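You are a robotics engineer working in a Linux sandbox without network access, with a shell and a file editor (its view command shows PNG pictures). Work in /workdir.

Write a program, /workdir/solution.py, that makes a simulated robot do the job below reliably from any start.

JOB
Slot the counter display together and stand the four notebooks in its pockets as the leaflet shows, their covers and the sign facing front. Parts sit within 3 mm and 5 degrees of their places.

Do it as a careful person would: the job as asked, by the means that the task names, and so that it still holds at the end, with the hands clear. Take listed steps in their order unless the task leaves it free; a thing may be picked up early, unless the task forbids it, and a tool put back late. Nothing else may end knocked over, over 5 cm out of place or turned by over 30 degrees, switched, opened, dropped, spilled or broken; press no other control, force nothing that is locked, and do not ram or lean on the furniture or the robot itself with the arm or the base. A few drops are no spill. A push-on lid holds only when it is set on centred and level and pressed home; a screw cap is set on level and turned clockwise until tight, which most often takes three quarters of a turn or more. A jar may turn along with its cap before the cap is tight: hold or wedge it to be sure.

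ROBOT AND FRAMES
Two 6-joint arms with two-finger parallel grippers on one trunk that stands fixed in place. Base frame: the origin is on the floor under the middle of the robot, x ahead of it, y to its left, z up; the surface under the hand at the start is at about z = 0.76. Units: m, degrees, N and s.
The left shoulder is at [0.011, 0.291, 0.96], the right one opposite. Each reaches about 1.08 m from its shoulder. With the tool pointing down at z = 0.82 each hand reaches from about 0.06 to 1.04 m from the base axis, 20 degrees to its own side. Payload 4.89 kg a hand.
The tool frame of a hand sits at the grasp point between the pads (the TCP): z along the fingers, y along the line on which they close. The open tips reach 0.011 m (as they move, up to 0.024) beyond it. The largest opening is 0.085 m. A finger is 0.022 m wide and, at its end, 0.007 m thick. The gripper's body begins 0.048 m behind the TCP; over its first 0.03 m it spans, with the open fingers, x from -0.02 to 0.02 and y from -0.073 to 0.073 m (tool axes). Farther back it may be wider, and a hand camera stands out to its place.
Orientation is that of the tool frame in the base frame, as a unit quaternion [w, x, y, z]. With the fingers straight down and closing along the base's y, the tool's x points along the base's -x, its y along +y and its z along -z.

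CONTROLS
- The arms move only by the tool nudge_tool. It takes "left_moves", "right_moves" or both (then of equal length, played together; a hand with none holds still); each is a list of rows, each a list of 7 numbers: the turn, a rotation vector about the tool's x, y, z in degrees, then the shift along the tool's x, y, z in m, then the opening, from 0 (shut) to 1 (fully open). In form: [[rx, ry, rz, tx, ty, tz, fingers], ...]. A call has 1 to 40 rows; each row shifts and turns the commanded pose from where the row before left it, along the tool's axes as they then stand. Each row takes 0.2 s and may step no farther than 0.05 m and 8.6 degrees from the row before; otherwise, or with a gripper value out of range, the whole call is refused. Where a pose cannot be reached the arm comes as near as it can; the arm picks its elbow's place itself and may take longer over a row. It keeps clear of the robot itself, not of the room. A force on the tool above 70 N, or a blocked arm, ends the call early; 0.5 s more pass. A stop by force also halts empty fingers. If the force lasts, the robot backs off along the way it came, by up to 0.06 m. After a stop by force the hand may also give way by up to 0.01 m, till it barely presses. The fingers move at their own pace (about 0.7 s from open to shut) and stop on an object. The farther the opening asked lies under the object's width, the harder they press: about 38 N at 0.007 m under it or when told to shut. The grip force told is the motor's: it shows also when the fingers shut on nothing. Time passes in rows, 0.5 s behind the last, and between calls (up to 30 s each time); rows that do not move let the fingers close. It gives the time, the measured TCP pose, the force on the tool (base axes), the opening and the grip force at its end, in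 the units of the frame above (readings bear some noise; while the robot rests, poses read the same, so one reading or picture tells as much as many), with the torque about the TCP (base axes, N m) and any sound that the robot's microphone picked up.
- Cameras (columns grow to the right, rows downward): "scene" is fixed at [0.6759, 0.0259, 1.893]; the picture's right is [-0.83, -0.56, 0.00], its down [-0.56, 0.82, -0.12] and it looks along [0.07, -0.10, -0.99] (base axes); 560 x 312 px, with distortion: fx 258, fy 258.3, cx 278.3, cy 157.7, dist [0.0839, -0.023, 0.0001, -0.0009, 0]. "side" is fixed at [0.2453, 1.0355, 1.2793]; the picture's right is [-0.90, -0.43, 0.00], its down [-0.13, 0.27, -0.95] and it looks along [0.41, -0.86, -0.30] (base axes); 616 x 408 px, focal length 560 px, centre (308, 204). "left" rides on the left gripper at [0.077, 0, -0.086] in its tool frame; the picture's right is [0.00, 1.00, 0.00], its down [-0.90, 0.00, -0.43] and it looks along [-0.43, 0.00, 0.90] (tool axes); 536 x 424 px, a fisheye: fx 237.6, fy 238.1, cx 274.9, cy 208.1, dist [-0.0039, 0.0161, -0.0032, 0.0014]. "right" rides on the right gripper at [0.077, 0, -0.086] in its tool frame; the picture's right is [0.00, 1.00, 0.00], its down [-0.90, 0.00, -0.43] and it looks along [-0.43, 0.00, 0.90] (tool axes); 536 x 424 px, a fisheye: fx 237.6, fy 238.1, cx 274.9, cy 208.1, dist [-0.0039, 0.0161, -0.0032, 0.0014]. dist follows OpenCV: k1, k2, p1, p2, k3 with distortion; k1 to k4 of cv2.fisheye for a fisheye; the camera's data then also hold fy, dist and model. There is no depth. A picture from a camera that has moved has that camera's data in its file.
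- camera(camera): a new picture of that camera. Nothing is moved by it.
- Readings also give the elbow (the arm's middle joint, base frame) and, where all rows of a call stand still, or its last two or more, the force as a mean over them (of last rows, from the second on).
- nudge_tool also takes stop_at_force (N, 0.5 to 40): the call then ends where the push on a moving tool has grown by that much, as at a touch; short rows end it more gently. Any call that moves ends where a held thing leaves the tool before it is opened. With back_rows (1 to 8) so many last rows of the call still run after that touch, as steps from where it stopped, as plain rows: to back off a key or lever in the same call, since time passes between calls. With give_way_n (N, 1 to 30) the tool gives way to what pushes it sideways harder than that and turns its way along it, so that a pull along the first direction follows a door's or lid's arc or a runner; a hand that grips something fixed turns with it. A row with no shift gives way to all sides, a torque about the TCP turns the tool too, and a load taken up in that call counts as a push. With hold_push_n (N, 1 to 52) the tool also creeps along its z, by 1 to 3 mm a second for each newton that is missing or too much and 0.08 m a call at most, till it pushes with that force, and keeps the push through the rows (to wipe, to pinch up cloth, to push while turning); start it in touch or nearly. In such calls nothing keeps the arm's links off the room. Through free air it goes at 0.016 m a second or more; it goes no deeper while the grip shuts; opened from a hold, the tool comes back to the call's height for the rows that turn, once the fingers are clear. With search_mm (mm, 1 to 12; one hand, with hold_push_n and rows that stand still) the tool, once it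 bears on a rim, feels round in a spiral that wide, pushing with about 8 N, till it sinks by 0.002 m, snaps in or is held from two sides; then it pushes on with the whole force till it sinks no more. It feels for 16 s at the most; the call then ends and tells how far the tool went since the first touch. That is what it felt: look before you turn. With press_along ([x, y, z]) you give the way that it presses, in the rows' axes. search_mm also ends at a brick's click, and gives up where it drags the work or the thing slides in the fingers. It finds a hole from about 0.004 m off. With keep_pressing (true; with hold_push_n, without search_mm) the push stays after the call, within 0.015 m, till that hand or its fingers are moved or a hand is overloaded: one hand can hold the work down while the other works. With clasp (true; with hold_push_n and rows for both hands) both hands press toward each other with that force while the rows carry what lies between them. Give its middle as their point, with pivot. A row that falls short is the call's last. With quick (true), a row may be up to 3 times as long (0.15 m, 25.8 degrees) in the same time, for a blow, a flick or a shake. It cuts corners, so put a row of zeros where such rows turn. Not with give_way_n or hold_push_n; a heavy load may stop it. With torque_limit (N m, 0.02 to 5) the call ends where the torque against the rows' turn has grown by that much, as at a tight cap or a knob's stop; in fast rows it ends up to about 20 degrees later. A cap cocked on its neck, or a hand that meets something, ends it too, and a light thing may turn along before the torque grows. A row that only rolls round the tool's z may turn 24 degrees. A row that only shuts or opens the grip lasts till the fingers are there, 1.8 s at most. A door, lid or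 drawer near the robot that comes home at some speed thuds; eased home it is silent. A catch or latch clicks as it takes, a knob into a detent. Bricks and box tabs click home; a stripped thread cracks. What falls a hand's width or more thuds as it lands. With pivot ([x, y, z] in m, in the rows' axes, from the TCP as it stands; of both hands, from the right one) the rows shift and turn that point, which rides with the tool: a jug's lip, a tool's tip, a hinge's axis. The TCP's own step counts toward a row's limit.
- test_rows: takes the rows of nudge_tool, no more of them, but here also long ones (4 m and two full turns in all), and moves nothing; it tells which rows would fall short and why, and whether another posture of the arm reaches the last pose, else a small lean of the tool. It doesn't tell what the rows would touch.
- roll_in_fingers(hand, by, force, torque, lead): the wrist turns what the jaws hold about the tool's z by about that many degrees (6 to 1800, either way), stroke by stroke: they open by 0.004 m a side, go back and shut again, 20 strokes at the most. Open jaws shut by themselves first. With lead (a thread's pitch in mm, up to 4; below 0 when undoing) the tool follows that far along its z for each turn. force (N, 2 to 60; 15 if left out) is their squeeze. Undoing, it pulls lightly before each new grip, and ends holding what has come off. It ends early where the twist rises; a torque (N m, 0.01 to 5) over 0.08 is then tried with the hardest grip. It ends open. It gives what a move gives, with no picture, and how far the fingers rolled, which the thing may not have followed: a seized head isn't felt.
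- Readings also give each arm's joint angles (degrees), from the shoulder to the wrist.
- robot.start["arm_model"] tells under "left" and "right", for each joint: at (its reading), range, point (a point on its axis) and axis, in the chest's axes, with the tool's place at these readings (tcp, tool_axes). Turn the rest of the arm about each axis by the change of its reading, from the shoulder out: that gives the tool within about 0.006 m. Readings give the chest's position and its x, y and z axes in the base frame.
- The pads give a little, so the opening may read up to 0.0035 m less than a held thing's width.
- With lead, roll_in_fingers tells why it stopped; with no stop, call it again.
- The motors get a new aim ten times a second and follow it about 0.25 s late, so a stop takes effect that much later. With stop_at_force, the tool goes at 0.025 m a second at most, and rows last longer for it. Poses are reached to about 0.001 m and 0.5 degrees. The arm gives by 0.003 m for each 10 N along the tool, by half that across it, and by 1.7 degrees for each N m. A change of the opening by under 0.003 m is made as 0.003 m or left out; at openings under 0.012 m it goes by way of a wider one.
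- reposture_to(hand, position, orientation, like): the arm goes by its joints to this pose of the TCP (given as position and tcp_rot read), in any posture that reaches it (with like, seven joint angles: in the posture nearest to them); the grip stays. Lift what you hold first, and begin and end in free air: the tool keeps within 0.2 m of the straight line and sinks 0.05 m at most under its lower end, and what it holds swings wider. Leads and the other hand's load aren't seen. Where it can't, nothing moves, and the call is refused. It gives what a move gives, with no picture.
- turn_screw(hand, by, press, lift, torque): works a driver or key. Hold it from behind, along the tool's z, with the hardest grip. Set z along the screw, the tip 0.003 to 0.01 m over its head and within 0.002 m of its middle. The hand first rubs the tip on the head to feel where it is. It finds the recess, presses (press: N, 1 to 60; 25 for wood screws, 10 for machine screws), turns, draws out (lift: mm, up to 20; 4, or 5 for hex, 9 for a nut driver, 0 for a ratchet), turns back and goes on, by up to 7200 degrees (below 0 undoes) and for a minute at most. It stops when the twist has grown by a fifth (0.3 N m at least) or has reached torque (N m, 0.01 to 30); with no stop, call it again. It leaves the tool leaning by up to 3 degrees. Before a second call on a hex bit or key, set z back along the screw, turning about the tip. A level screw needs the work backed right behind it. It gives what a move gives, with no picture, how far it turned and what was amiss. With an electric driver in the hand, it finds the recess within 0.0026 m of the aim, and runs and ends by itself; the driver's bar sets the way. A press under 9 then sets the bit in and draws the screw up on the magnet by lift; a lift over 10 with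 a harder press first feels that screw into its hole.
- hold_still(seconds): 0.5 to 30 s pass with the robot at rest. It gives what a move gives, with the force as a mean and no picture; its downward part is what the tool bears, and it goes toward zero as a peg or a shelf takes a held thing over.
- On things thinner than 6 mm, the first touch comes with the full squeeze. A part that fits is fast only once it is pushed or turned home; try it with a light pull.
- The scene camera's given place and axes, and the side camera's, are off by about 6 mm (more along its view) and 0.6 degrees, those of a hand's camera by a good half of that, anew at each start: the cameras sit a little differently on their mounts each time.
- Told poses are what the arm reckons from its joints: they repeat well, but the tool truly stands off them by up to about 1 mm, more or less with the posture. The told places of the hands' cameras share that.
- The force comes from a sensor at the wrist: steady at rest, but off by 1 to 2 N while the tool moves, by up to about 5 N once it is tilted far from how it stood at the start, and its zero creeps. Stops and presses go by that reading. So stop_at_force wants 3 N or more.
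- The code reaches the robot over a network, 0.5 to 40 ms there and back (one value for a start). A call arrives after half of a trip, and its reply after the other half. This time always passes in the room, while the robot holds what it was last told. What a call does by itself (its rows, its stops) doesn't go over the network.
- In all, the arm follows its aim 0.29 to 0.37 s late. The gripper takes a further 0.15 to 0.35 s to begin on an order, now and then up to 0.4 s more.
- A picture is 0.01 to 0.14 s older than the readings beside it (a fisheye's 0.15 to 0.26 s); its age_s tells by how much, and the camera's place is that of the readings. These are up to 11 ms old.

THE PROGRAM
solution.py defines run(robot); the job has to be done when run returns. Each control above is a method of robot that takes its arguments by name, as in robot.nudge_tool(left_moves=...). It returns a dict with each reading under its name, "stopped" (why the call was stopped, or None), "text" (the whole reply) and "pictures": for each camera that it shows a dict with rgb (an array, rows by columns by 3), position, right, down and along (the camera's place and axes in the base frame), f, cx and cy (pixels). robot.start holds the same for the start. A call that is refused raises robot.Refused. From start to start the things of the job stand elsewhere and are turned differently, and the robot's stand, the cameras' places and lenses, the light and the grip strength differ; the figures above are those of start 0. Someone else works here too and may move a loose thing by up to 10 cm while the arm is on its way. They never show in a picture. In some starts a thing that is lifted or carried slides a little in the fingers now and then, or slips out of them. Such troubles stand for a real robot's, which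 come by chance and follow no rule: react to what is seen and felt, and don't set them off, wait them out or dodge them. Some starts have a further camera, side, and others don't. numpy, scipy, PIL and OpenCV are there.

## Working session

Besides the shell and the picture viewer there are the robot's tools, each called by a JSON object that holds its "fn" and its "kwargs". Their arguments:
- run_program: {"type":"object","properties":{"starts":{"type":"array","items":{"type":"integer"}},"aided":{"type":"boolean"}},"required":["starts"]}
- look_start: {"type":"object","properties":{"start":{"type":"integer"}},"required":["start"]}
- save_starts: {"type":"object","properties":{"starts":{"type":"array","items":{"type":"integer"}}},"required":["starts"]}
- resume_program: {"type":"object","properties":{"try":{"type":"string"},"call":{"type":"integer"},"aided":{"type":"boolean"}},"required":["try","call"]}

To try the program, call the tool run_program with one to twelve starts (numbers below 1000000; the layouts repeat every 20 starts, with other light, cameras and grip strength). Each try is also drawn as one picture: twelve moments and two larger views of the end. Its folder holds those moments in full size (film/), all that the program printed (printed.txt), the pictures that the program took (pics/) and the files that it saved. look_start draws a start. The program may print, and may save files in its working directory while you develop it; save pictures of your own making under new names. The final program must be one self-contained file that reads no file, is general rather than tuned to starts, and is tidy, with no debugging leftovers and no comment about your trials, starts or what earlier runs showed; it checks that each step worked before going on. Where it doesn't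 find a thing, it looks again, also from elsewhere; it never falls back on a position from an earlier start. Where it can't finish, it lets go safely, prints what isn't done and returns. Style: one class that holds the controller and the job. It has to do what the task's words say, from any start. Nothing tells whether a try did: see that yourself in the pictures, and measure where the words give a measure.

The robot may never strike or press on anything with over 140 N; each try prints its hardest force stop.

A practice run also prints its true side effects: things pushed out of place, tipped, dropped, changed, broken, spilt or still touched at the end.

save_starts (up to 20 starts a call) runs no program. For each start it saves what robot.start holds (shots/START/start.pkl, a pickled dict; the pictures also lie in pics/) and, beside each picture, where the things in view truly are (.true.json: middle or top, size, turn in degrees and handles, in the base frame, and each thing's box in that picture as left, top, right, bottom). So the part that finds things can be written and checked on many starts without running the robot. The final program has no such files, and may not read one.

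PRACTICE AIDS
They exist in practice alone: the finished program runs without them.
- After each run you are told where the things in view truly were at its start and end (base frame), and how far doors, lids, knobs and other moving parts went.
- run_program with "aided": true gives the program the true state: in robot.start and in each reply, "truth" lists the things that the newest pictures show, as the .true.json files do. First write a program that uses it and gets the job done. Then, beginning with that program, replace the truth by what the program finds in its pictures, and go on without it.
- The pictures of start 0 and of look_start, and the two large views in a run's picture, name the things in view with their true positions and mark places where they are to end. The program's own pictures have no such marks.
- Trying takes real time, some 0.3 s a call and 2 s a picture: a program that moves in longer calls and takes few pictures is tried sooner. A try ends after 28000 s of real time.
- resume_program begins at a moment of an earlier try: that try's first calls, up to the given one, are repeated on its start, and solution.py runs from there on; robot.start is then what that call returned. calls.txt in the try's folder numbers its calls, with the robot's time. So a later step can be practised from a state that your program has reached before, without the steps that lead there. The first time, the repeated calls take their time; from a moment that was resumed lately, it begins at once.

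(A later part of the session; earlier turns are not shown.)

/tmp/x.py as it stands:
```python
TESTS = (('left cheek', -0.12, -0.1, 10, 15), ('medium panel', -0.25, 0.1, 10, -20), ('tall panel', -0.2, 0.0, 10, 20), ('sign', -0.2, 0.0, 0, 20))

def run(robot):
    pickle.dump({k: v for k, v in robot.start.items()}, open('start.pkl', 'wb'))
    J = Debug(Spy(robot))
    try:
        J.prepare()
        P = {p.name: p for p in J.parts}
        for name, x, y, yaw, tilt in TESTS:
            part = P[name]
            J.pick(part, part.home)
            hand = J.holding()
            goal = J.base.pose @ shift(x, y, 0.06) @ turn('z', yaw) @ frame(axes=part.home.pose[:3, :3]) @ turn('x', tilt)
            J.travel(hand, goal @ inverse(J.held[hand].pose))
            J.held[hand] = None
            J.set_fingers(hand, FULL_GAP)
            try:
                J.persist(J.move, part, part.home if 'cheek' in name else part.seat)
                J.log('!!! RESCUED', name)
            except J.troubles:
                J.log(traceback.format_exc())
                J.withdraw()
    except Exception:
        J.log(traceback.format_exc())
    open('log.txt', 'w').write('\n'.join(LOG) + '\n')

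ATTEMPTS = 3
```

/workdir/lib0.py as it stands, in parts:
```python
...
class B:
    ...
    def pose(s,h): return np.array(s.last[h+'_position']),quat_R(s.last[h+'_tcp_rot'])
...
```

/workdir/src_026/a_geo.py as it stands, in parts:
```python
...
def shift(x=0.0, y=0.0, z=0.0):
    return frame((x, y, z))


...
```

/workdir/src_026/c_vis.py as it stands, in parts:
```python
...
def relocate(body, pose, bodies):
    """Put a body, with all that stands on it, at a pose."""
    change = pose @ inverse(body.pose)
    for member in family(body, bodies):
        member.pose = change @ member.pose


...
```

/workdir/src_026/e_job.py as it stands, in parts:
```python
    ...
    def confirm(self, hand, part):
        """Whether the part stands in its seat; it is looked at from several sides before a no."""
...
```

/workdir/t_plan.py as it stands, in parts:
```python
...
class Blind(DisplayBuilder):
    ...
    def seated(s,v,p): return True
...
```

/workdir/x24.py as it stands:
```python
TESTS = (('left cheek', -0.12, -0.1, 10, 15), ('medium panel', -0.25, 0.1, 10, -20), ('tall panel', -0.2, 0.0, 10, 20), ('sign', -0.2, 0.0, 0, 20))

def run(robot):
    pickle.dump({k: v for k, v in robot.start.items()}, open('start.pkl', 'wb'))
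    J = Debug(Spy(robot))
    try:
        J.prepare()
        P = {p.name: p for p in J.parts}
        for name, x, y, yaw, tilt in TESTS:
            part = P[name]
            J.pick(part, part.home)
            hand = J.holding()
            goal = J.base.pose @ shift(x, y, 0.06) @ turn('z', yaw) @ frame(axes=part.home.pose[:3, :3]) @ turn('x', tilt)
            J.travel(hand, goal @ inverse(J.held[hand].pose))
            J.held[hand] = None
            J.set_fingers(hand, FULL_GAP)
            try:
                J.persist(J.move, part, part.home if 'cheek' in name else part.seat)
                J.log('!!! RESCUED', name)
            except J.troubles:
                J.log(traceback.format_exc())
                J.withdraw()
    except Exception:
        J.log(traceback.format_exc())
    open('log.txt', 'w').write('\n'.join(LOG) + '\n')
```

```bash
cd /workdir && (cat x24.py; echo; echo "ATTEMPTS = 3") > /tmp/x.py; python3 build.py /tmp/x.py; cat t_resc.py; cat t_hunt.py; cat dl.py; cat t_plan.py; ls runs | tail -30; df -h /workdir | tail -1
```

```text
2453 lines
from dl import *
import os,time
B=S.DisplayBuilder
def desc(p,pl):
    if not pl.hand: return 'none'
    g=pl.grasp
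    return '%s %s z%s c%.1f final %s'%(pl.hand,(g[:3,3]/S.MM).round(),g[:3,2],pl.cost,pl.final)
for f in sorted(sum([glob.glob('runs/%s*/case_*_trace.pkl'%a) if ':' not in a else glob.glob('runs/%s*/case_%03d_trace.pkl'%(a.split(':')[0],int(a.split(':')[1]))) for a in sys.argv[1:]],[])):
    run,c=f.split('/')[1:]
    J,d=load(run,c); part=[p for p in J.parts if p.name==d['body']][0]
    cache=f.replace('.pkl','.pose')
    J.bodies=J.besides(part)
    if os.path.exists(cache): part.pose=pickle.load(open(cache,'rb')); J.bodies.append(part)
    else:
        V=[view(J,i) for i in d['views']]
        ok=B.hunt(J,V,part,np.r_[d['spot'][:2],J.table]); pickle.dump(part.pose,open(cache,'wb'))
    part.on=None; seat=part.home
    print('==',run,c[5:8],part.name,(part.pose@part.middle)[:3,3],'normal',part.pose[:3,1],'up',part.pose[:3,2],'base',J.base.pose[:2,3])
    t=time.time(); pl=J.plan_grasp(part,seat); print('  face',desc(part,pl),'%.1fs'%(time.time()-t))
    t=time.time(); pe=J.choose_grasp(part,part.edges,[(part.pose,S.LIFT)]); print('  edge',desc(part,pe),'%.1fs'%(time.time()-t))
    t=time.time(); pt=J.plan_tipping(part,seat); print('  tip',pt and (pt.hand,pt.tipping.hinge[:3,0],round(pt.cost,2),desc(part,pt.grip)),'%.1fs'%(time.time()-t))
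    t=time.time(); pd=J.plan_drag(part); print('  drag',pd and (pd.hand,pd.way[0][:3,3],pd.way[-1][:3,3]),'%.1fs'%(time.time()-t))
    for name,p in (('face',pl),('edge',pe),('tip',pt and pt.grip)):
        if not p or not p.hand: continue
        for k in range(3):
            if p.final: break
            J.held={h:None for h in S.HANDS}
            J.held[p.hand]=S.Record(part=part,grasp=p.grasp,pose=S.inverse(p.grasp),width=p.kind.width,final=False)
            t=time.time()
            try: p=J.plan_hand_over(p.hand,seat)
            except LookupError as e: print('    ',name,e,'%.1fs'%(time.time()-t)); break
            print('    ',name,'over',desc(part,p),'%.1fs'%(time.time()-t))
        J.held={h:None for h in S.HANDS}
    sys.stdout.flush()
from dl import *
import os,time
exec(open('devlib.py').read().split('def mosaic')[1].join(['def mosaic','']))
ims=[];faces=[]
for f in sorted(sum([glob.glob('runs/%s*/case_*_trace.pkl'%a) if ':' not in a else glob.glob('runs/%s*/case_%03d_trace.pkl'%(a.split(':')[0],int(a.split(':')[1]))) for a in sys.argv[1:]],[])):
    run,c=f.split('/')[1:]
    J,d=load(run,c); part=[p for p in J.parts if p.name==d['body']][0]
    J.bodies=[b for b in J.bodies if b is not part]
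    if not any(b is J.leaflet for b in J.bodies):
        W=[view(J,i) for i in range(1,15)]; J.bodies.append(J.leaflet); S.DisplayBuilder.find(J,W[:2]+W[3:5]+W[9:11],J.leaflet,S.carry(J.base.pose,(0.2,0,0))); S.DisplayBuilder.locate(J,W[2:],J.leaflet)
        d['before']=S.dump_state(J); pickle.dump(d,open(f,'wb'))
    V=[view(J,i) for i in d['views']]; t=time.time()
    ok=S.DisplayBuilder.hunt(J,V,part,np.r_[d['spot'][:2],J.table]); t=time.time()-t
    J.robot.truth=sum([v.truth or [] for v in V],[])
    print(run,c[5:8],part.name,ok,S.agreement(V,[part],J.bodies,S.STILL)[:,0],'sup %.2f'%part.support,'print %.2f'%S.print_match(V,part,J.bodies),'normal',part.pose[:3,1],J.versus(part),'%.0fs'%t,flush=True)
    for v in V[:4]:
        im=v.lens['rgb'][...,::-1].copy(); px=S.seen_edges(v,part,J.bodies)[1]
        c=S.project(v.lens,S.carry(S.inverse(S.eye_of(v))@part.pose,(part.shape.low+part.shape.high)/2))
        M=np.array([[1.5,0,135-1.5*c[0]],[0,1.5,135-1.5*c[1]]]); im=cv2.warpAffine(im,M,(270,270))
        for u in px@M[:,:2].T+M[:,2]: cv2.circle(im,tuple(np.round(u).astype(int)),0,(0,0,255) if part.colour!='red' else (255,255,0))
        u=S.project(v.lens,S.carry(S.inverse(S.eye_of(v))@part.pose,(part.shape.low[0],0,0)))@M[:,:2].T+M[:,2]; cv2.circle(im,tuple(np.round(u).astype(int)),4,(255,0,255))
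        ims.append(im)
    if part.shape.prints:
        v=V[0]; side=np.sign((S.eye_of(v)[:3,3]-part.pose[:3,3])@part.pose[:3,1]); k=part.shape.high[2]/500
        xs=np.arange(-200,200)*k; zs=np.arange(520,-20,-1)*k
        P=np.stack(np.broadcast_arrays(xs[None],side*part.shape.high[1],zs[:,None]),-1)
        uv=S.project(v.lens,S.carry(S.inverse(S.eye_of(v))@part.pose,P)).astype(np.float32)
        im=cv2.remap(v.lens['rgb'][...,::-1].copy(),uv[...,0],uv[...,1],cv2.INTER_CUBIC)
        for p in part.shape.prints:
            if p[0,1]*side>0: cv2.rectangle(im,(int(200+p[0,0]/k),int(520-p[0,2]/k)),(int(200+p[-1,0]/k),int(520-p[-1,2]/k)),(0,255,255))
        faces.append(im)
cv2.imwrite('v/show.png',mosaic(ims,8))
if faces: cv2.imwrite('v/faces.png',mosaic(faces,5))
import sys, pickle, glob, numpy as np, cv2, importlib.util
spec = importlib.util.spec_from_file_location('sol', '/workdir/solution.py'); S = importlib.util.module_from_spec(spec); spec.loader.exec_module(S)
def load(prefix, state='state_end.pkl'):
    run = sorted(glob.glob('/workdir/runs/%s' % prefix) or glob.glob('/workdir/runs/%s*' % prefix))[-1]
    class R: pass
    r = R(); r.start = pickle.load(open(run + '/start.pkl', 'rb')); r.Refused = KeyError; r.n = r.t = 0; r.truth = None
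    J = S.Debug(r); J.run_dir = run
    d = pickle.load(open(run + '/' + state, 'rb'))
    S.load_state(J, d.get('before', d))
    return J, d
def view(J, index):
    d = pickle.load(open('%s/view_%03d.pkl' % (J.run_dir, index), 'rb'))
    lens = dict(d['lens'], rgb=cv2.imdecode(d['lens']['rgb'], 1))
    v = S.make_view(lens, J.mounts[d['hand']], d['balls']); v.truth = d['truth']; v.index = index
    return v
import time,sys,glob
exec(''.join(open(f).read() for f in sorted(glob.glob('src/[a-e]_*.py')))+open('devlib.py').read())
class Fake:
    Refused=KeyError
    """kinematic stand-in"""
    def __init__(s,d): s.start=d; s.state=dict(d); s.rows=0; s.calls=0; s.J=None; s.minease=99; s.minroom=1
    def nudge_tool(s,**k):
        s.calls+=1; J=s.J
        for h in HANDS:
            if h+'_moves' in k:
                T=J.aim[h].copy()
                for r in k[h+'_moves']:
                    assert np.linalg.norm(r[:3])<8.6 and np.linalg.norm(r[3:6])<0.05,r
                    T=T@to_pose(np.r_[r[3:6],np.array(r[:3])*DEG]); s.rows+=1
                    q,e=solve_joints(J.arms[h],T[None]); s.minease=min(s.minease,e[0])
                s.state[h+'_position']=T[:3,3]; s.state[h+'_tcp_rot']=np.roll(Rotation.from_matrix(T[:3,:3]).as_quat(),1)
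                a=np.array(s.state[h+'_joint angles'],float); a[J.arms[h].used]=q[0]/DEG; s.state[h+'_joint angles']=a
                s.state[h+'_finger_gap']=max(r[6]*FULL_GAP,s.thick)
        s.state['stopped']=None
        return dict(s.state)
class Blind(DisplayBuilder):
    def look(s,h): return Record()
    def locate(s,v,b): return True
    def measure_hold(s,h,seat):
        o=OTHER[h]; s.vague=vagueness(s.imagine(o,s.tool(o)),s.held[h].part,s.bodies); s.seen=sum(seen_edges(s.imagine(o,s.tool(o)),b,s.bodies)[3].sum() for b in family(seat.on,s.bodies))
    def seated(s,v,p): return True
    def lower(s,h,seat,level,force): super().lower(h,seat,max(level,0),force)
    def press(s,tools,force): s.lines(tools); s.pr=''.join('%d'%np.degrees(np.arccos(-t[2,2]))+'°' for t in tools.values()); return 0
    def release(s,h,seat): s.robot.thick=0; super().release(h,seat)
    def pick(s,p,seat): s.robot.thick=p.thickness; return super().pick(p,seat)
def setup(i,cls=DisplayBuilder):
    d=load(f'shots/{i}/start.pkl'); F=Fake(d); J=cls(F); F.J=J; F.thick=0; R=true_racks(i)
    J.bodies=[J.base]+J.racks+J.parts
    for b in [J.base]+J.racks: relocate(b,R[b.name],J.bodies)
    return J
def desc(p,pl):
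    g=pl.grasp
    return '%s%d,%d/%d%s c%.1f'%(pl.hand[0].upper(),g[0,3]/MM,(g[2,3]-p.shape.high[2])/MM,round(np.degrees(np.arctan2(g[0,2],-g[2,2]))),'f' if g[1,1]<0 else '',pl.cost)
if __name__=='__main__':
  for i in (map(int,sys.argv[1:]) if len(sys.argv)>1 else range(20)):
    t=time.time(); J=setup(i,Blind); out=''
    try:
        for h in HANDS: J.line(h,shift(0.58,0.24*SIDE[h],1.15)@DOWN)
        for h in HANDS: J.park(h)
        for p in J.parts:
            d=J.plan_detour(p)
            if d.mover: out+=' [%s %s]'%(d.mover.name,desc(d.mover,J.plan_grasp(d.mover,d.seat))); J.move(d.mover,d.seat)
            out+=' '+desc(p,J.plan_grasp(p,p.home))+'|'
            J.move(p,p.home); out+=J.pr if p.home.corners else ''
        for p in J.panels[2::-1]: J.press_home(p); out+=' '+J.pr
        for h in HANDS: J.park(h)
    except (RuntimeError,LookupError) as ex: out+=' FAIL %s %s'%(p.name,ex)
    print(i,J.base.pose[:2,3],out,'calls',J.robot.calls,'rows',J.robot.rows,'ease %.0f'%J.robot.minease,'%.0fs'%(time.time()-t))
015_start6
015_start7
016_start1
017_start10
017_start13
017_start14
017_start15
017_start16
017_start4
017_start6
017_start7
018_start4
019_start4
020_start17
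020_start18
020_start19
020_start4
020_start6
020_start7
021_start14
021_start9
022_start9
023_start9
024_start1
024_start11
024_start13
024_start19
024_start3
025_start9
026_start9
/dev/vda        252G  4.2G   77G   6% /
```

{"fn": "run_program", "kwargs": {"starts": [9], "aided": true}}

```text
start 9: the program ran to its end; ended at 1302 s after 417 calls; force stops 0; side effects: none; picture: runs/027_start9/film.png
truly, at the start (base frame, m): plywood cheek middle [0.8, -0.2, 0.816], turned -85.0 degrees; plywood cheek middle [0.803, -0.239, 0.816], turned -85.0 degrees; plywood cheek middle [0.806, -0.279, 0.816], turned -85.0 degrees; low cross panel middle [0.657, 0.229, 0.795], turned -56.0 degrees; medium cross panel middle [0.698, 0.257, 0.808], turned -56.0 degrees; tall cross panel middle [0.739, 0.285, 0.82], turned -56.0 degrees; display sign middle [0.778, 0.312, 0.881], turned -56.0 degrees; green display notebook middle [0.749, -0.399, 0.841], turned -88.0 degrees; purple display notebook middle [0.799, -0.397, 0.841], turned -88.0 degrees; red display notebook middle [0.848, -0.395, 0.841], turned -88.0 degrees; orange display notebook middle [0.898, -0.393, 0.841], turned -88.0 degrees; panel holder middle [0.719, 0.271, 0.775], turned -56.0 degrees
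truly, at the end (base frame, m): plywood cheek middle [0.751, 0.073, 0.813], turned -90.0 degrees; plywood cheek middle [0.803, -0.24, 0.816], turned -85.0 degrees; plywood cheek middle [0.807, -0.28, 0.816], turned -85.0 degrees; low cross panel middle [0.657, 0.229, 0.795], turned -56.0 degrees; medium cross panel middle [0.697, 0.259, 0.808], turned -56.0 degrees; tall cross panel middle [0.739, 0.286, 0.82], turned -56.0 degrees; display sign middle [0.376, -0.032, 0.762], turned -95.0 degrees; green display notebook middle [0.749, -0.399, 0.841], turned -88.0 degrees; purple display notebook middle [0.799, -0.397, 0.841], turned -88.0 degrees; red display notebook middle [0.848, -0.395, 0.841], turned -88.0 degrees; orange display notebook middle [0.898, -0.393, 0.841], turned -88.0 degrees; panel holder middle [0.719, 0.271, 0.775], turned -56.0 degrees
[ 59  146s] !!! hunt left cheek True at [ 654.85 -177.79  773.49] normal [-0.2  -0.07  0.98] up [ 0.9  -0.41  0.15] sup 0.79 vs truth [-0.15  0.21  0.49] yaw -33.1 tilt 79 case 16
[ 69  180s] !!! FAIL RuntimeError('the fingers missed the left cheek')
the fingers missed the left cheek; trying again
[ 84  222s] !!! hunt left cheek True at [ 614.42 -125.35  760.46] normal [-0.  0.  1.] up [ 0.84 -0.55  0.  ] sup 0.72 vs truth [-0.58 -0.35 -1.54] yaw -2.3 tilt 90 case 21
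[ 92  257s] !!! hand_over from left
[131  353s] !!! RESCUED left cheek
[156  426s] !!! hunt medium panel True at [553.44  77.15 760.46] normal [-0.  0. -1.] up [ 0.96  0.28 -0.  ] sup 0.89 vs truth [ 0.44  0.15 -1.54] yaw 0.3 tilt 90 case 33
[163  463s] !!! hand_over from left
[196  542s] !!! RESCUED medium panel
[229  638s] !!! hunt tall panel True at [497.66 -34.44 760.46] normal [-0.  0.  1.] up [-0.97 -0.26 -0.  ] sup 0.82 vs truth [-0.34 -0.44 -1.54] yaw -0.2 tilt 90 case 43
[229  638s] !!! tip_up left along [ 0.26 -0.97  0.  ] cost 0.44 final False
[261  755s] !!! hand_over from left
[277  809s] !!! hand_over from right
[309  888s] !!! RESCUED tall panel
[336  967s] !!! hunt sign True at [399.35 -28.43 760.47] normal [-0.  0.  1.] up [-1.    0.01 -0.  ] sup 0.84 vs truth [ 0.35 -0.43 -1.53] yaw 0.3 tilt 90 case 55
[336  967s] !!! tip_up left along [ 1.   -0.01  0.  ] cost 0.36 final False
[350 1036s] !!! FAIL RuntimeError('the sign does not swing up')
the sign does not swing up; trying again
[368 1085s] !!! hunt sign True at [384.21 -29.8  760.48] normal [-0. -0.  1.] up [-1.    0.05 -0.  ] sup 0.87 vs truth [ 0.21 -0.8  -1.52] yaw 0.0 tilt 90 case 56
[368 1085s] !!! tip_up left along [ 1.   -0.05  0.  ] cost 0.39 final False
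[382 1153s] !!! FAIL RuntimeError('the sign does not swing up')
the sign does not swing up; trying again
[395 1193s] !!! hunt sign True at [365.7  -29.11 760.48] normal [ 0. -0.  1.] up [-1.    0.07  0.  ] sup 0.86 vs truth [-0.3  -0.11 -1.52] yaw -0.1 tilt 90 case 57
[395 1193s] !!! tip_up right along [-1.    0.07  0.  ] cost 0.43 final False
[413 1287s] !!! FAIL RuntimeError('the sign does not swing up')
```

```bash
cd /workdir && sed -n '/hunt left cheek/,$p' runs/027_start9/log.txt | grep -v "locate\|hold \|lower" | cut -c1-230
```

```text
[ 59  146s] !!! hunt left cheek True at [ 654.85 -177.79  773.49] normal [-0.2  -0.07  0.98] up [ 0.9  -0.41  0.15] sup 0.79 vs truth [-0.15  0.21  0.49] yaw -33.1 tilt 79 case 16
[ 59  146s] take left edges F [-0.1  1.2  0. ] [-0.2  0.6  0.5]
[ 63  169s] sight False left cheek [-0.  0. -0.] [-0. -0. -0.] match 0.07 sup 0.42 vs truth [ 40.85 -47.79  11.49] yaw 5.9 tilt 90 case 17
[ 66  174s]   send left 10 {'stop_at_force': 3} err [-0.22  0.33 -5.75] [ 0.06  0.05 -0.09] F [-0.3  0.5  0.7] gap 63.1 stopped in row 4 (left hand): the force on the tool changed by as much as was asked; the commanded pose now li
[ 67  176s]   send left 3 {} err [-1.21  0.89 -3.85] [-0.24  0.23  0.06] F [-1.9  2.   8. ] gap 0.0  []
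[ 69  180s]   send left 4 {} err [ 0.7  -0.9   3.69] [-0.13  0.21  0.05] F [ 0.   0.3 -0.2] gap 63.6  []
[ 69  180s] missed gap 63.6
[ 69  180s] !!! FAIL RuntimeError('the fingers missed the left cheek')
[ 69  180s] === MOVE left cheek to base None x 0 z -96 lean 180 flip 0 cost inf
[ 84  222s] !!! hunt left cheek True at [ 614.42 -125.35  760.46] normal [-0.  0.  1.] up [ 0.84 -0.55  0.  ] sup 0.72 vs truth [-0.58 -0.35 -1.54] yaw -2.3 tilt 90 case 21
[ 84  222s] take left edges F [-0.6  1.  -0.5] [-0.1  0.1  0.3]
[ 87  244s] sight True left cheek [0.71 1.65 0.17] [-0.15 -0.16  0.04] match 0.75 sup 0.60 vs truth [-0.05  0.16  0.11] yaw -2.4 tilt 90 case 22
[ 90  249s]   send left 10 {'stop_at_force': 3} err [ 0.65  0.27 -3.72] [-0.07  0.18 -0.09] F [0.7 0.  0.7] gap 63.1 stopped in row 6 (left hand): the force on the tool changed by as much as was asked; the commanded pose now li []
[ 91  252s]   send left 3 {} err [-0.25 -0.23 -3.15] [ 0.08 -0.1   0.02] F [0.1 1.3 6.1] gap 49.9  []
[ 91  252s] grip left x 0 z -91 lean -141 flip 1 gap 49.9 force 40.0 final False
[ 92  257s]   send left 25 {'stop_at_force': 8} err [ 1.35 -0.09  3.2 ] [-0.02  0.07  0.01] F [ 0.2 -0.2 -0.7] gap 49.9  []
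[ 92  257s] !!! hand_over from left
[ 96  266s] sight True left cheek [-0.28 -0.09  0.63] [-0.1   0.2   0.35] match 0.85 sup 0.83 vs truth [-0.62 -0.07 -0.28] yaw 0.4 tilt 45 case 23
[ 96  266s] take right faces F [-1.1  0.3 -1.1] [0.4 0.  1.1]
[101  284s] sight True left cheek [-0.29 -1.04  0.8 ] [ 0.05  0.07 -0.4 ] match 0.87 sup 0.80 vs truth [ 1.37 -0.97 -0.45] yaw 0.1 tilt 45 case 24
[104  290s] grip right x 6 z -15 lean 0 flip 0 gap 4.1 force 37.2 final True
[118  322s]   send right 7 {'stop_at_force': 13} err [-0.55  0.29 -3.7 ] [0.17 0.09 0.04] F [-1.2 -0.3  5.2] gap 4.1  []
[120  328s]   send right 15 {'stop_at_force': 4} err [ 0.78 -0.22  3.04] [0.09 0.04 0.02] F [-0.5 -0.1  0.3] gap 12.0  []
[122  335s] way right left cheek z [ 0.21 -0.   -0.98] y [-0.  1. -0.] tip [ 13.93 103.    99.9 ] room [30. 30. 30.]
[127  347s]   send right 12 {'stop_at_force': 40} err [-1.03  1.13 -6.68] [-0.24 -0.32  0.13] F [-4.5 -0.2 11.3] gap 0.0  []
[127  347s] press 0.009 True right -2.2 d [-0.39  1.14] F [-4.5 -0.2 11.3] 
[131  353s] seated left cheek True [0.86 0.3  0.59] [ 0.18  0.43 -0.  ] sup 0.73 vs truth [ 0.33 -0.28 -1.96] yaw 0.2 tilt 1 case 28
[131  353s] !!! RESCUED left cheek
[141  379s] grip left x 0 z 0 lean 0 flip 0 gap 4.1 force 36.9 final True
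[144  391s] === MOVE medium panel to panel rack left x 0 z 0 lean 0 flip 0 cost 0.29
[156  426s] !!! hunt medium panel True at [553.44  77.15 760.46] normal [-0.  0. -1.] up [ 0.96  0.28 -0.  ] sup 0.89 vs truth [ 0.44  0.15 -1.54] yaw 0.3 tilt 90 case 33
[156  426s] take left edges F [-0.5  0.4  0.1] [-0.3 -0.1  0.5]
[158  450s] sight True medium panel [-0.53 -1.88 -0.08] [ 0.12  0.11 -0.  ] match 0.87 sup 0.78 vs truth [0.21 0.64 0.34] yaw 0.2 tilt 90 case 34
[161  455s]   send left 11 {'stop_at_force': 3} err [-0.08 -0.42 -3.72] [0.02 0.06 0.  ] F [0.1 0.3 0.6] gap 85.2 stopped in row 7 (left hand): the force on the tool changed by as much as was asked; the commanded pose now li []
[162  457s] grip left x 79 z -40 lean 52 flip 0 gap 79.9 force 40.6 final False
[163  463s]   send left 25 {'stop_at_force': 8} err [-0.31  0.54  3.1 ] [ 0.1  -0.12  0.05] F [-0.1 -0.2 -1.4] gap 79.9  []
[163  463s] !!! hand_over from left
[169  476s] sight True medium panel [-0.64 -0.46 -0.12] [0.36 0.22 0.01] match 0.90 sup 0.81 vs truth [-0.01  0.63  0.82] yaw -0.1 tilt 52 case 35
[169  476s] take right faces F [-1.   0.6 -1.9] [-0.6 -0.4  0.8]
[174  494s] sight True medium panel [-0.12  0.1  -0.02] [ 0.08 -0.02 -0.14] match 0.82 sup 0.70 vs truth [-0.94  0.7   0.7 ] yaw -0.2 tilt 52 case 36
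[177  500s] grip right x 120 z -36 lean -30 flip 0 gap 4.1 force 37.2 final True
[196  542s] seated medium panel True [-2.15 -0.38 -1.34] [-0.29  0.2   0.14] sup 0.76 vs truth [-0.61 -0.12 -4.33] yaw 0.6 tilt 0 case 39
[196  542s] !!! RESCUED medium panel
[207  574s] grip left x -110 z 0 lean 45 flip 0 gap 4.1 force 36.7 final True
[211  591s] === MOVE tall panel to panel rack left x -110 z -64 lean 45 flip 0 cost 1.58
[229  638s] !!! hunt tall panel True at [497.66 -34.44 760.46] normal [-0.  0.  1.] up [-0.97 -0.26 -0.  ] sup 0.82 vs truth [-0.34 -0.44 -1.54] yaw -0.2 tilt 90 case 43
[229  638s] !!! tip_up left along [ 0.26 -0.97  0.  ] cost 0.44 final False
[235  670s] touch_down left [0.08 0.04 1.21] [ 0.   0.6 -0.3]
[240  694s] touch_down right [ 0.48 -0.06  1.71] [-0.6  0.8 -0.2]
[242  699s]   arc right [ 1.1 -7.1  0. ] 
[242  699s]   arc left [-1.3  6.8  0.6] 
[243  701s]   arc right [ 1.5 -8.9  0.3] 
[243  701s]   arc left [-2.2  9.3  1.2] 
[244  704s]   arc right [  1.8 -10.2   2.6] 
[244  704s]   arc left [-3.2 11.   1.1] 
[245  706s]   arc right [ 1.9 -8.8  4.2] 
[245  706s]   arc left [-3.4  9.5  1.5] 
[246  709s]   arc right [ 1.2 -8.9  6.1] 
[246  709s]   arc left [-3.3  9.8  1.5] 
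[247  712s]   arc right [ 1.5 -7.4  7.8] 
[247  712s]   arc left [-2.6  9.8  2. ] 
[248  714s]   arc right [ 1.2 -5.9  8.8] 
[248  714s]   arc left [-2.4  6.   0.2] 
[249  717s]   arc right [ 0.6 -4.5 10.4] 
[249  717s]   arc left [-0.6  6.8 -0.7] 
[250  719s]   arc right [-0.9 -3.  11.3] 
[250  719s]   arc left [-2.4  6.4 -0.1] 
[251  721s] take left faces F [ 0.   0.4 -0.8] [-1.  -3.  11.1]
[255  735s] sight True tall panel [-2.5  0.9  0.5] [-0.01  0.22  0.46] match 0.75 sup 0.50 vs truth [-0.44 -0.06 -2.95] yaw 0.9 tilt 90 case 44
[258  741s] grip left x 0 z -4 lean -45 flip 0 gap 4.1 force 36.8 final False
[261  755s] !!! hand_over from left
[265  768s] sight True tall panel [ 2.55  0.85 -1.29] [ 0.69 -0.09  0.12] match 0.90 sup 0.90 vs truth [ 0.86  0.08 -1.21] yaw 0.4 tilt 74 case 45
[265  768s] take right faces F [-2.   1.  -2.5] [-0.1  0.6  0.4]
[269  784s] sight True tall panel [-0.17 -0.21  0.21] [ 0.09  0.3  -0.29] match 0.77 sup 0.84 vs truth [ 0.75 -0.05 -0.91] yaw 0.0 tilt 74 case 46
[272  791s] grip right x -100 z -52 lean 135 flip 0 gap 4.1 force 36.4 final False
[277  809s] !!! hand_over from right
[284  829s] sight True tall panel [ 0.04 -0.21  0.63] [ 0.02 -0.31  0.  ] match 0.79 sup 0.73 vs truth [ 0.97 -0.3  -0.39] yaw 1.4 tilt 92 case 47
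[284  829s] take left faces F [ 0.1 -0.1 -1.7] [-1.3  0.2 -2.9]
[288  836s] sight True tall panel [-0.04  0.1  -0.23] [-0.37  0.33 -0.05] match 0.74 sup 0.84 vs truth [-0.28 -0.26 -1.37] yaw 0.2 tilt 92 case 48
[291  841s] grip left x -120 z -8 lean 45 flip 0 gap 4.1 force 37.1 final True
[309  888s] seated tall panel True [-0.33  0.37  0.1 ] [ 0.05 -0.07 -0.  ] sup 0.87 vs truth [ 0.22 -0.32  0.3 ] yaw 0.3 tilt 0 case 51
[309  888s] !!! RESCUED tall panel
[321  920s] grip left x 0 z -4 lean 30 flip 0 gap 4.1 force 37.3 final True
[325  937s] === MOVE sign to panel rack left x 0 z 0 lean 0 flip 0 cost 0.23
[336  967s] !!! hunt sign True at [399.35 -28.43 760.47] normal [-0.  0.  1.] up [-1.    0.01 -0.  ] sup 0.84 vs truth [ 0.35 -0.43 -1.53] yaw 0.3 tilt 90 case 55
[336  967s] !!! tip_up left along [ 1.   -0.01  0.  ] cost 0.36 final False
[341  998s] touch_down left [ 0.14  0.39 -0.29] [ 0.5  0.5 -0.8]
[346 1026s] touch_down right [-0.71  0.09  1.42] [-0.7  1.2 -0.2]
[348 1031s]   arc right [ 6.3  0.3 -0.3] 
[348 1031s]   arc left [-6.5  0.4 -1. ] 
[349 1033s]   arc right [6.8 0.2 0.1] 
[349 1033s]   arc left [-7.2  0.5 -0.6] 
[350 1036s]   arc right [-1.3  0.4  0.4] 
[350 1036s]   arc left [-0.5  1.2  1.3] 
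[350 1036s] !!! FAIL RuntimeError('the sign does not swing up')
[350 1036s] === MOVE sign to panel rack None x 0 z -225 lean 180 flip 0 cost inf
[368 1085s] !!! hunt sign True at [384.21 -29.8  760.48] normal [-0. -0.  1.] up [-1.    0.05 -0.  ] sup 0.87 vs truth [ 0.21 -0.8  -1.52] yaw 0.0 tilt 90 case 56
[368 1085s] !!! tip_up left along [ 1.   -0.05  0.  ] cost 0.39 final False
[373 1115s] touch_down left [ 0.02 -0.09  0.71] [ 0.3  0.6 -0.6]
[378 1143s] touch_down right [-0.5   0.57  1.59] [-0.5  0.1  0. ]
[380 1148s]   arc right [ 7.1 -0.4 -0.4] 
[380 1148s]   arc left [-7.   0.9 -0.6] 
[381 1150s]   arc right [ 6.8 -0.2 -0.1] 
[381 1150s]   arc left [-6.7  1.3 -0.4] 
[382 1153s]   arc right [-0.4  0.3  0.3] 
[382 1153s]   arc left [-0.2  0.7  0.5] 
[382 1153s] !!! FAIL RuntimeError('the sign does not swing up')
[382 1153s] === MOVE sign to panel rack None x 0 z -225 lean 180 flip 0 cost inf
[395 1193s] !!! hunt sign True at [365.7  -29.11 760.48] normal [ 0. -0.  1.] up [-1.    0.07  0.  ] sup 0.86 vs truth [-0.3  -0.11 -1.52] yaw -0.1 tilt 90 case 57
[395 1193s] !!! tip_up right along [-1.    0.07  0.  ] cost 0.43 final False
[403 1241s] touch_down right [ 0.36 -0.15  1.01] [-0.6  0.3  0.2]
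[408 1273s] touch_down left [-0.47 -0.2   0.01] [-0.9  1.1 -0.4]
[410 1279s]   arc left [-6.2  1.5 -0.5] 
[410 1279s]   arc right [ 4.3 -0.1 -0.3] 
[411 1282s]   arc left [-9.6  1.4  0. ] 
[411 1282s]   arc right [ 8.6 -0.6 -0.3] 
[412 1284s]   arc left [-11.6   1.8   2.5] 
[412 1284s]   arc right [ 9.7 -0.6 -0.5] 
[413 1287s]   arc left [-0.8  1.4 -0.6] 
[413 1287s]   arc right [-0.1  0.2 -0.2] 
[413 1287s] !!! FAIL RuntimeError('the sign does not swing up')
[413 1287s] Traceback (most recent call last):
  File "solution.py", line 2444, in run
    J.persist(J.move, part, part.home if 'cheek' in name else part.seat)
    ~~~~~~~~~^^^^^^^^^^^^^^^^^^^^^^^^^^^^^^^^^^^^^^^^^^^^^^^^^^^^^^^^^^^
  File "solution.py", line 2072, in persist
    return step(*arguments)
  File "solution.py", line 2388, in move
    return super().move(part, seat)
           ~~~~~~~~~~~~^^^^^^^^^^^^
  File "solution.py", line 2048, in move
    self.retrieve(part, seat)
    ~~~~~~~~~~~~~^^^^^^^^^^^^
  File "solution.py", line 1975, in retrieve
    self.tip_up(part, plan)
    ~~~~~~~~~~~^^^^^^^^^^^^
  File "solution.py", line 2363, in tip_up
    super().tip_up(part, plan)
    ~~~~~~~~~~~~~~^^^^^^^^^^^^
  File "solution.py", line 1913, in tip_up
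    raise RuntimeError(f"the {part.name} does not swing up")
RuntimeError: the sign does not swing up
```

View /workdir/runs/027_start9/film.png

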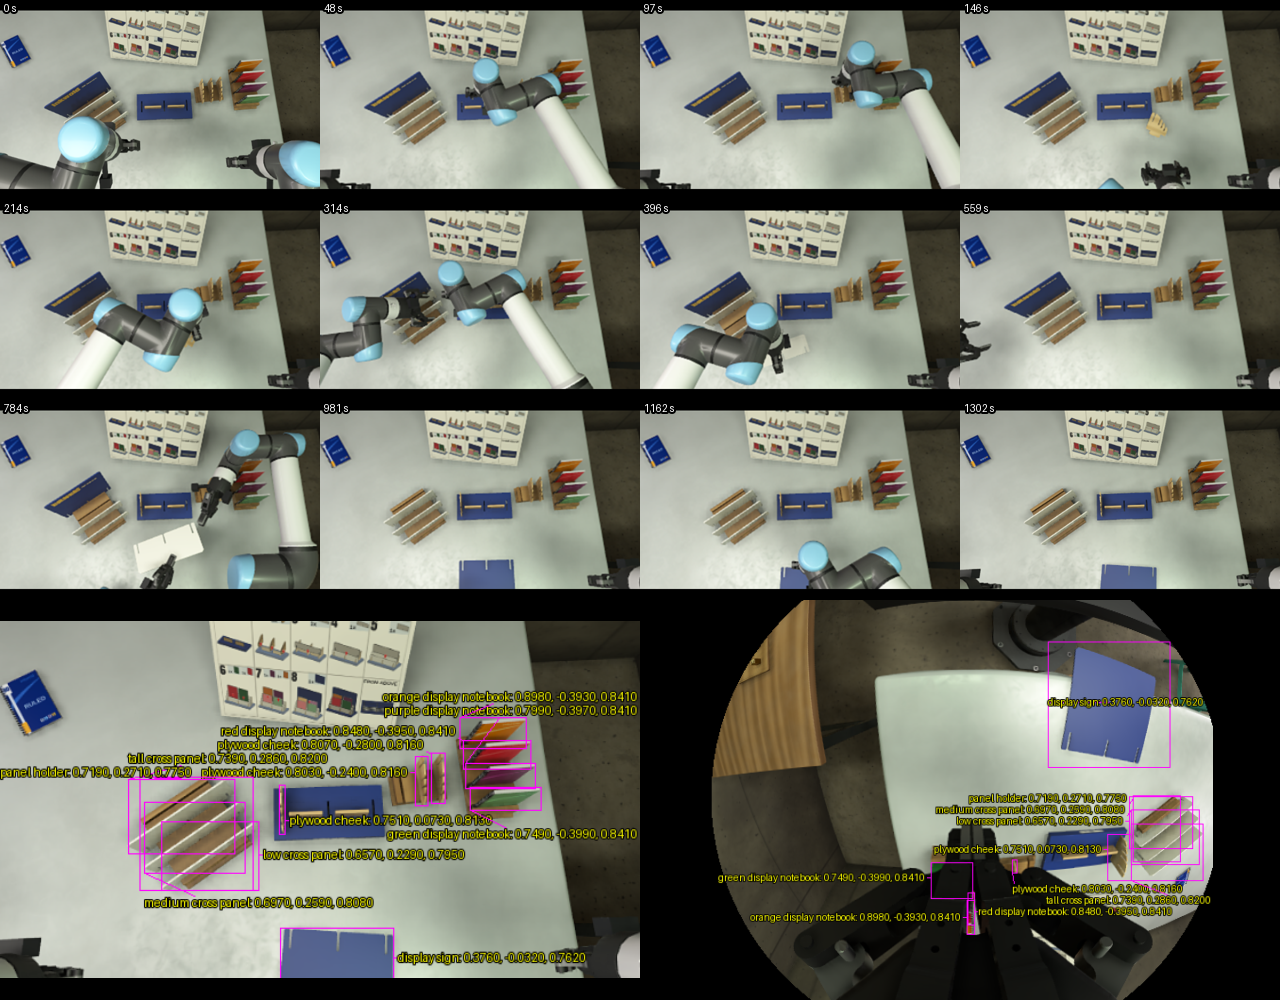

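```bash
cd /workdir && cat devlib.py | head -80; python3 - <<'E'
import re
s=open('t_plan.py').read()
s=s.replace("for t in tools.values()); return 0","for t in tools.values()); return True")
s=s.replace("    for b in [J.base]+J.racks: relocate(b,R[b.name],J.bodies)\n","    for b in [J.base]+J.racks: relocate(b,R[b.name],J.bodies)\n    J.leaflet.pose=J.base.pose@shift(0.12); J.bodies.append(J.leaflet)\n")
s=s.replace("    def seated(s,v,p): return True\n","    def seated(s,v,p): return True\n    def confirm(s,h,p): return True\n")
open('t_plan.py','w').write(s)
E
(timeout 550 python3 t_plan.py 0 1 2 3 4 5 6 7 8 9 > /tmp/p0.txt 2>&1 & timeout 550 python3 t_plan.py 10 11 12 13 14 15 16 17 18 19 > /tmp/p1.txt 2>&1; wait); cat /tmp/p0.txt /tmp/p1.txt | cut -c1-420
```

```text
import glob,json,pickle
def load(f): return pickle.load(open(f,'rb'))
def truth(i):
    T={}
    for f in glob.glob(f'/workdir/shots/{i}/pics/*.true.json'):
        for t in json.load(open(f))['things']: T[(t['name'],tuple(t['centre']))]=t
    return list(T.values())
BASES={0:(0.85,-0.08),2:(0.80,-0.08),9:(0.75,-0.03),10:(0.8,0.02),12:(0.75,0.07)}
def true_racks(i):
    T=truth(i); g=lambda w:[t for t in T if w in t['name']]
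    b=g('base'); b=b[0]['centre'][:2] if b else BASES[i]
    out={'base':frame((*b,TABLE))}
    def rack(c,yaw): return frame((c[0],c[1],TABLE))@turn('z',yaw)
    ch=sorted(g('plywood cheek'),key=lambda t:t['centre'][1]); d=np.subtract(ch[2]['centre'],ch[0]['centre'])
    out['cheek rack']=rack(ch[1]['centre'],np.degrees(np.arctan2(d[1],d[0]))-90)
    a,c=np.array(g('low')[0]['centre']),np.array(g('tall')[0]['centre']); d=c-a
    out['panel rack']=rack(a+0.75*d,np.degrees(np.arctan2(d[1],d[0]))-90)
    a,c=np.array(g('green')[0]['centre']),np.array(g('orange')[0]['centre']); d=c-a
    out['notebook rack']=rack(a+0.5*d,np.degrees(np.arctan2(d[1],d[0]))-90)
    return out
def mosaic(ims,cols):
    h=max(i.shape[0] for i in ims); w=max(i.shape[1] for i in ims)
    ims=[cv2.copyMakeBorder(i,0,h-i.shape[0],0,w-i.shape[1],0) for i in ims]
    while len(ims)%cols: ims.append(ims[0]*0)
    return np.vstack([np.hstack(ims[i:i+cols]) for i in range(0,len(ims),cols)])
np.set_printoptions(precision=2,suppress=True,linewidth=170)
0 [ 0.85 -0.08]  R12,-7/15 c0.3|12° R12,-7/15 c0.3|12° R6,-15/0 c0.1|12° L-30,0/15 c0.6|12°12° L-30,3/30 c1.2|12°12° L-110,3/45 c1.8|12°12° R0,-11/0f c0.1| R0,-4/-30 c0.4| R0,0/-30 c0.6| R0,0/-45 c0.7| L-110,-67/45 c1.1|27°12° 27°27° 27°34° 20°20° calls 243 rows 3089 ease 15 24s
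1 [ 0.75 -0.03]  R12,-7/0 c0.1|12° R12,-7/0 c0.1|12° R6,-15/0 c0.1|12° L20,0/0 c0.3|12°12° L20,3/0 c0.7|12°12° [sign L0,-47/0f c0.3] L0,3/0 c0.6|12°12° R0,-7/0f c0.1| R0,0/0f c0.1| R0,0/0f c0.2| R0,0/0f c0.5| L0,-4/30 c0.4|12°12° 34°27° 34°34° 20°20° calls 260 rows 3241 ease 15 29s
2 [ 0.8  -0.08]  R12,-7/15 c0.3|12° R12,-7/0 c0.1|12° R6,-15/0 c0.1|12° L-20,0/0 c0.3|12°12° L-70,3/0 c0.9|12°12° [sign L0,-47/0 c0.1] L0,3/30 c1.1|12°12° R0,0/0f c0.1| R0,-11/0f c0.1| R0,0/0f c0.3| R0,0/-15f c0.5| R20,-19/-30f c0.6|12°12° 27°27° 34°34° 20°20° calls 259 rows 3291 ease 12 26s
3 [0.75 0.02]  R12,-7/15 c0.3|12° R12,-7/0 c0.1|12° R6,-15/0 c0.1|12° L20,0/0 c0.4|0°12° L20,3/0 c0.7|0°12° [sign L0,-47/0f c0.3] L0,3/0 c0.6|12°12° R0,0/0 c0.1| R0,-4/-15 c0.2| R0,0/0 c0.3| R18,0/0f c1.1| L0,-36/15f c0.2|12°12° 27°27° 27°34° 20°20° calls 259 rows 3362 ease 12 32s
4 [0.8  0.07]  L12,-7/0 c0.3|12° R12,-7/15 c0.3|12° R6,-15/0 c0.1|12° L-20,0/0f c0.4|0°12° L-20,3/0f c0.7|12°12° [sign L0,-47/0f c0.2] L0,3/0f c0.6|12°12° R0,-7/-15f c0.2| R0,-4/-30f c0.3| R0,0/-30f c0.6| R0,0/-45 c0.7| L0,-19/30f c0.4|12°12° 27°27° 34°27° 20°20° calls 262 rows 3378 ease 8 29s
5 [ 0.8  -0.03]  R12,-7/15 c0.3|12° R12,-7/0 c0.1|12° R6,-15/0 c0.1|12° L20,0/0 c0.3|12°12° L-20,3/0 c0.6|12°12° [sign L0,0/0 c0.0] L0,3/15 c0.9|12°12° R0,0/0 c0.1| R0,-11/0 c0.9| R0,0/0 c0.4| [orange notebook R0,-23/45 c1.2] R0,0/-30 c0.6| L0,-4/45f c0.6|12°12° 27°27° 34°27° 20°20° calls 276 rows 3431 ease 14 32s
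6 [0.75 0.02]  R12,-7/15 c0.3|12° R12,-7/0 c0.1|12° R6,-15/0 c0.1|12° L20,0/0 c0.3|12°12° L20,3/0 c0.7|12°12° [sign L0,0/0 c0.1] L0,3/0 c0.6|12°12° R0,-7/0f c0.1| R0,-4/-15f c0.2| R0,0/0f c0.3| R0,0/-15f c0.5| L0,-32/15 c0.2|12°12° 27°27° 34°34° 20°20° calls 259 rows 3205 ease 26 28s
7 [0.7  0.12]  L12,-7/0 c0.3|12° R12,-7/0 c0.1|12° R6,-15/0 c0.1|12° L20,0/0 c0.4|12°12° L20,3/0 c0.7|12°12° [sign L0,-47/0f c0.1] L0,3/0 c0.6|12°12° R0,0/0f c0.1| R0,-4/-15f c0.2| R0,0/0f c0.2| R0,0/-30f c0.6| L0,0/0f c0.1|12°12° 27°27° 34°27° 20°20° calls 261 rows 3312 ease 30 28s
8 [0.85 0.12]  L0,-19/30 c0.6|12° R0,-19/30 c0.4|20° R6,-15/15 c0.2|12° L20,0/0 c0.3|12°12° L20,3/0 c0.6|12°12° [sign L0,0/0 c0.1] L-40,3/0 c0.8|12°12° R0,-4/-45f c0.6| R30,-4/-45 c1.1| R0,0/-45f c0.8| [orange notebook R0,0/0f c0.1] L0,0/45 c0.9| L-80,-36/45f c0.9|12°34° 34°27° 34°34° 20°20° calls 276 rows 3613 ease 15 29s
9 [ 0.75 -0.03]  R12,-7/0 c0.1|12° R12,-7/0 c0.1|12° R6,-15/0 c0.1|12° L20,0/0 c0.3|12°12° L20,3/0 c0.6|12°12° [sign L0,0/0 c0.0] L0,3/0 c0.6|0°12° R0,0/0f c0.1| R0,0/0f c0.1| R0,0/0f c0.3| R0,0/0f c0.5| L0,-4/30 c0.3|12°12° 27°27° 34°34° 20°20° calls 259 rows 3120 ease 25 26s
10 [0.8  0.02]  R0,-19/30 c0.4|12° R12,-7/15 c0.3|12° R6,-15/0 c0.1|12° L20,0/0 c0.3|12°12° L20,3/0 c0.6|12°12° [sign L0,0/0 c0.0] L-20,3/0 c0.7|12°12° R0,-7/0 c0.1| R0,-4/-30 c0.4| R0,0/-15 c0.5| R0,0/-30 c0.6| L0,-4/45f c0.6|12°12° 27°27° 27°34° 20°20° calls 258 rows 3190 ease 22 29s
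11 [ 0.75 -0.03]  R12,-7/0 c0.1|12° R12,-7/0 c0.1|12° R6,-15/0 c0.1|12° L20,0/0 c0.3|12°12° L20,3/0 c0.6|12°12° [sign L0,0/0 c0.0] L0,3/0 c0.6|12°12° R0,0/0 c0.1| R0,0/0f c0.1| R0,0/0 c0.3| R0,0/0f c0.5| L0,-4/30 c0.3|12°12° 27°27° 34°34° 20°20° calls 261 rows 3285 ease 25 42s
12 [0.75 0.07]  R12,-7/15 c0.4|12° R12,-7/0 c0.1|12° R12,-7/0 c0.1|12° L20,0/0 c0.4|0°12° L20,3/0 c0.7|0°12° [sign L0,-47/0f c0.3] L0,3/0 c0.6|12°12° R0,0/0f c0.1| R0,-4/-15f c0.2| R0,0/0f c0.5| R0,0/-30f c0.6| L-10,-47/0 c0.2|12°12° 27°27° 34°34° 20°20° calls 258 rows 3334 ease 13 33s
13 [0.7  0.12]  L12,-7/0 c0.3|12° R12,-7/0 c0.1|12° R6,-15/0 c0.1|12° L20,0/0 c0.3|12°12° L20,3/0 c0.7|12°12° [sign L0,0/0 c0.1] L0,3/0 c0.6|12°12° R0,0/0f c0.1| R0,-4/-15f c0.2| R0,0/0f c0.2| R0,0/-30f c0.6| L0,0/0 c0.1|12°12° 27°27° 34°34° 20°20° calls 260 rows 3256 ease 24 28s
14 [0.75 0.02]  R0,-19/30 c0.4|12° R12,-7/0 c0.1|12° R6,-15/0 c0.1|12° L-20,0/0f c0.4|0°12° L-20,3/0f c0.7|0°12° [sign L0,-47/0f c0.2] L0,3/0f c0.6|12°12° R0,-4/0f c0.1| R0,-4/-15f c0.2| R0,0/0f c0.2| R0,0/-15f c0.5| L0,-36/15f c0.2|12°12° 27°27° 27°34° 20°20° calls 259 rows 3264 ease 14 32s
15 [0.75 0.02]  R0,-15/45 c0.5|12° R12,-7/0 c0.1|12° R6,-15/0 c0.1|12° L-20,0/0f c0.4|0°12° L20,3/0 c0.7|0°12° [sign L0,-47/0f c0.2] L0,3/0 c0.6|12°12° R0,0/0f c0.1| R0,-4/-15f c0.2| R0,0/0f c0.3| R0,0/-15f c0.5| L0,-36/15f c0.2|12°12° 27°27° 34°34° 20°20° calls 258 rows 3323 ease 13 32s
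16 [0.85 0.07]  R0,-19/45 c0.4|27° R0,-19/30 c0.4|12° R6,-15/15 c0.2|12° L20,0/0 c0.3|12°12° L-20,3/0 c0.7|12°12° [sign L0,-36/15f c0.2] L-10,3/15 c1.0|12°12° R0,-4/-30 c0.4| R0,-4/-45 c0.6| R0,0/-45 c0.7| [orange notebook R0,-47/0 c0.8] R6,0/-45 c1.3| L-80,-36/45f c0.9|12°27° 27°27° 34°27° 20°20° calls 274 rows 3647 ease 8 29s
17 [0.7  0.12]  L12,-7/0 c0.3|12° R12,-7/0 c0.1|12° R12,-7/0 c0.2|12° L-20,0/0f c0.4|0°12° L-20,3/0f c0.7|0°12° [sign L0,-47/0f c0.2] L0,3/0f c0.6|12°12° R0,0/0f c0.0| R0,-4/-15f c0.2| R0,0/0f c0.2| R0,0/-30f c0.6| L0,0/0f c0.1|12°12° 27°27° 27°34° 20°20° calls 260 rows 3313 ease 14 34s
18 [0.8  0.02]  R0,-19/30 c0.4|12° R12,-7/15 c0.3|12° R6,-15/0 c0.1|12° L20,0/0 c0.3|12°12° L20,3/0 c0.7|12°12° [sign L0,0/0 c0.1] L-20,3/0 c0.7|12°12° R0,-7/0f c0.1| R0,-4/-30f c0.3| R0,0/-15f c0.5| R0,0/-30f c0.6| L0,-4/45f c0.5|12°12° 27°27° 34°34° 20°20° calls 258 rows 3245 ease 17 30s
19 [ 0.8  -0.03]  R12,-7/15 c0.3|12° R12,-7/0 c0.1|12° R6,-15/0 c0.1|12° L20,0/0 c0.3|0°12° L-20,3/0 c0.7|0°12° [sign L0,0/0 c0.3] L0,3/15 c0.9|12°12° R0,0/0 c0.1| R0,-4/-15 c0.2| R0,0/0 c0.4| R0,0/-30 c0.6| L0,-4/45f c0.5|12°12° 27°27° 27°34° 20°20° calls 259 rows 3268 ease 13 28s
```

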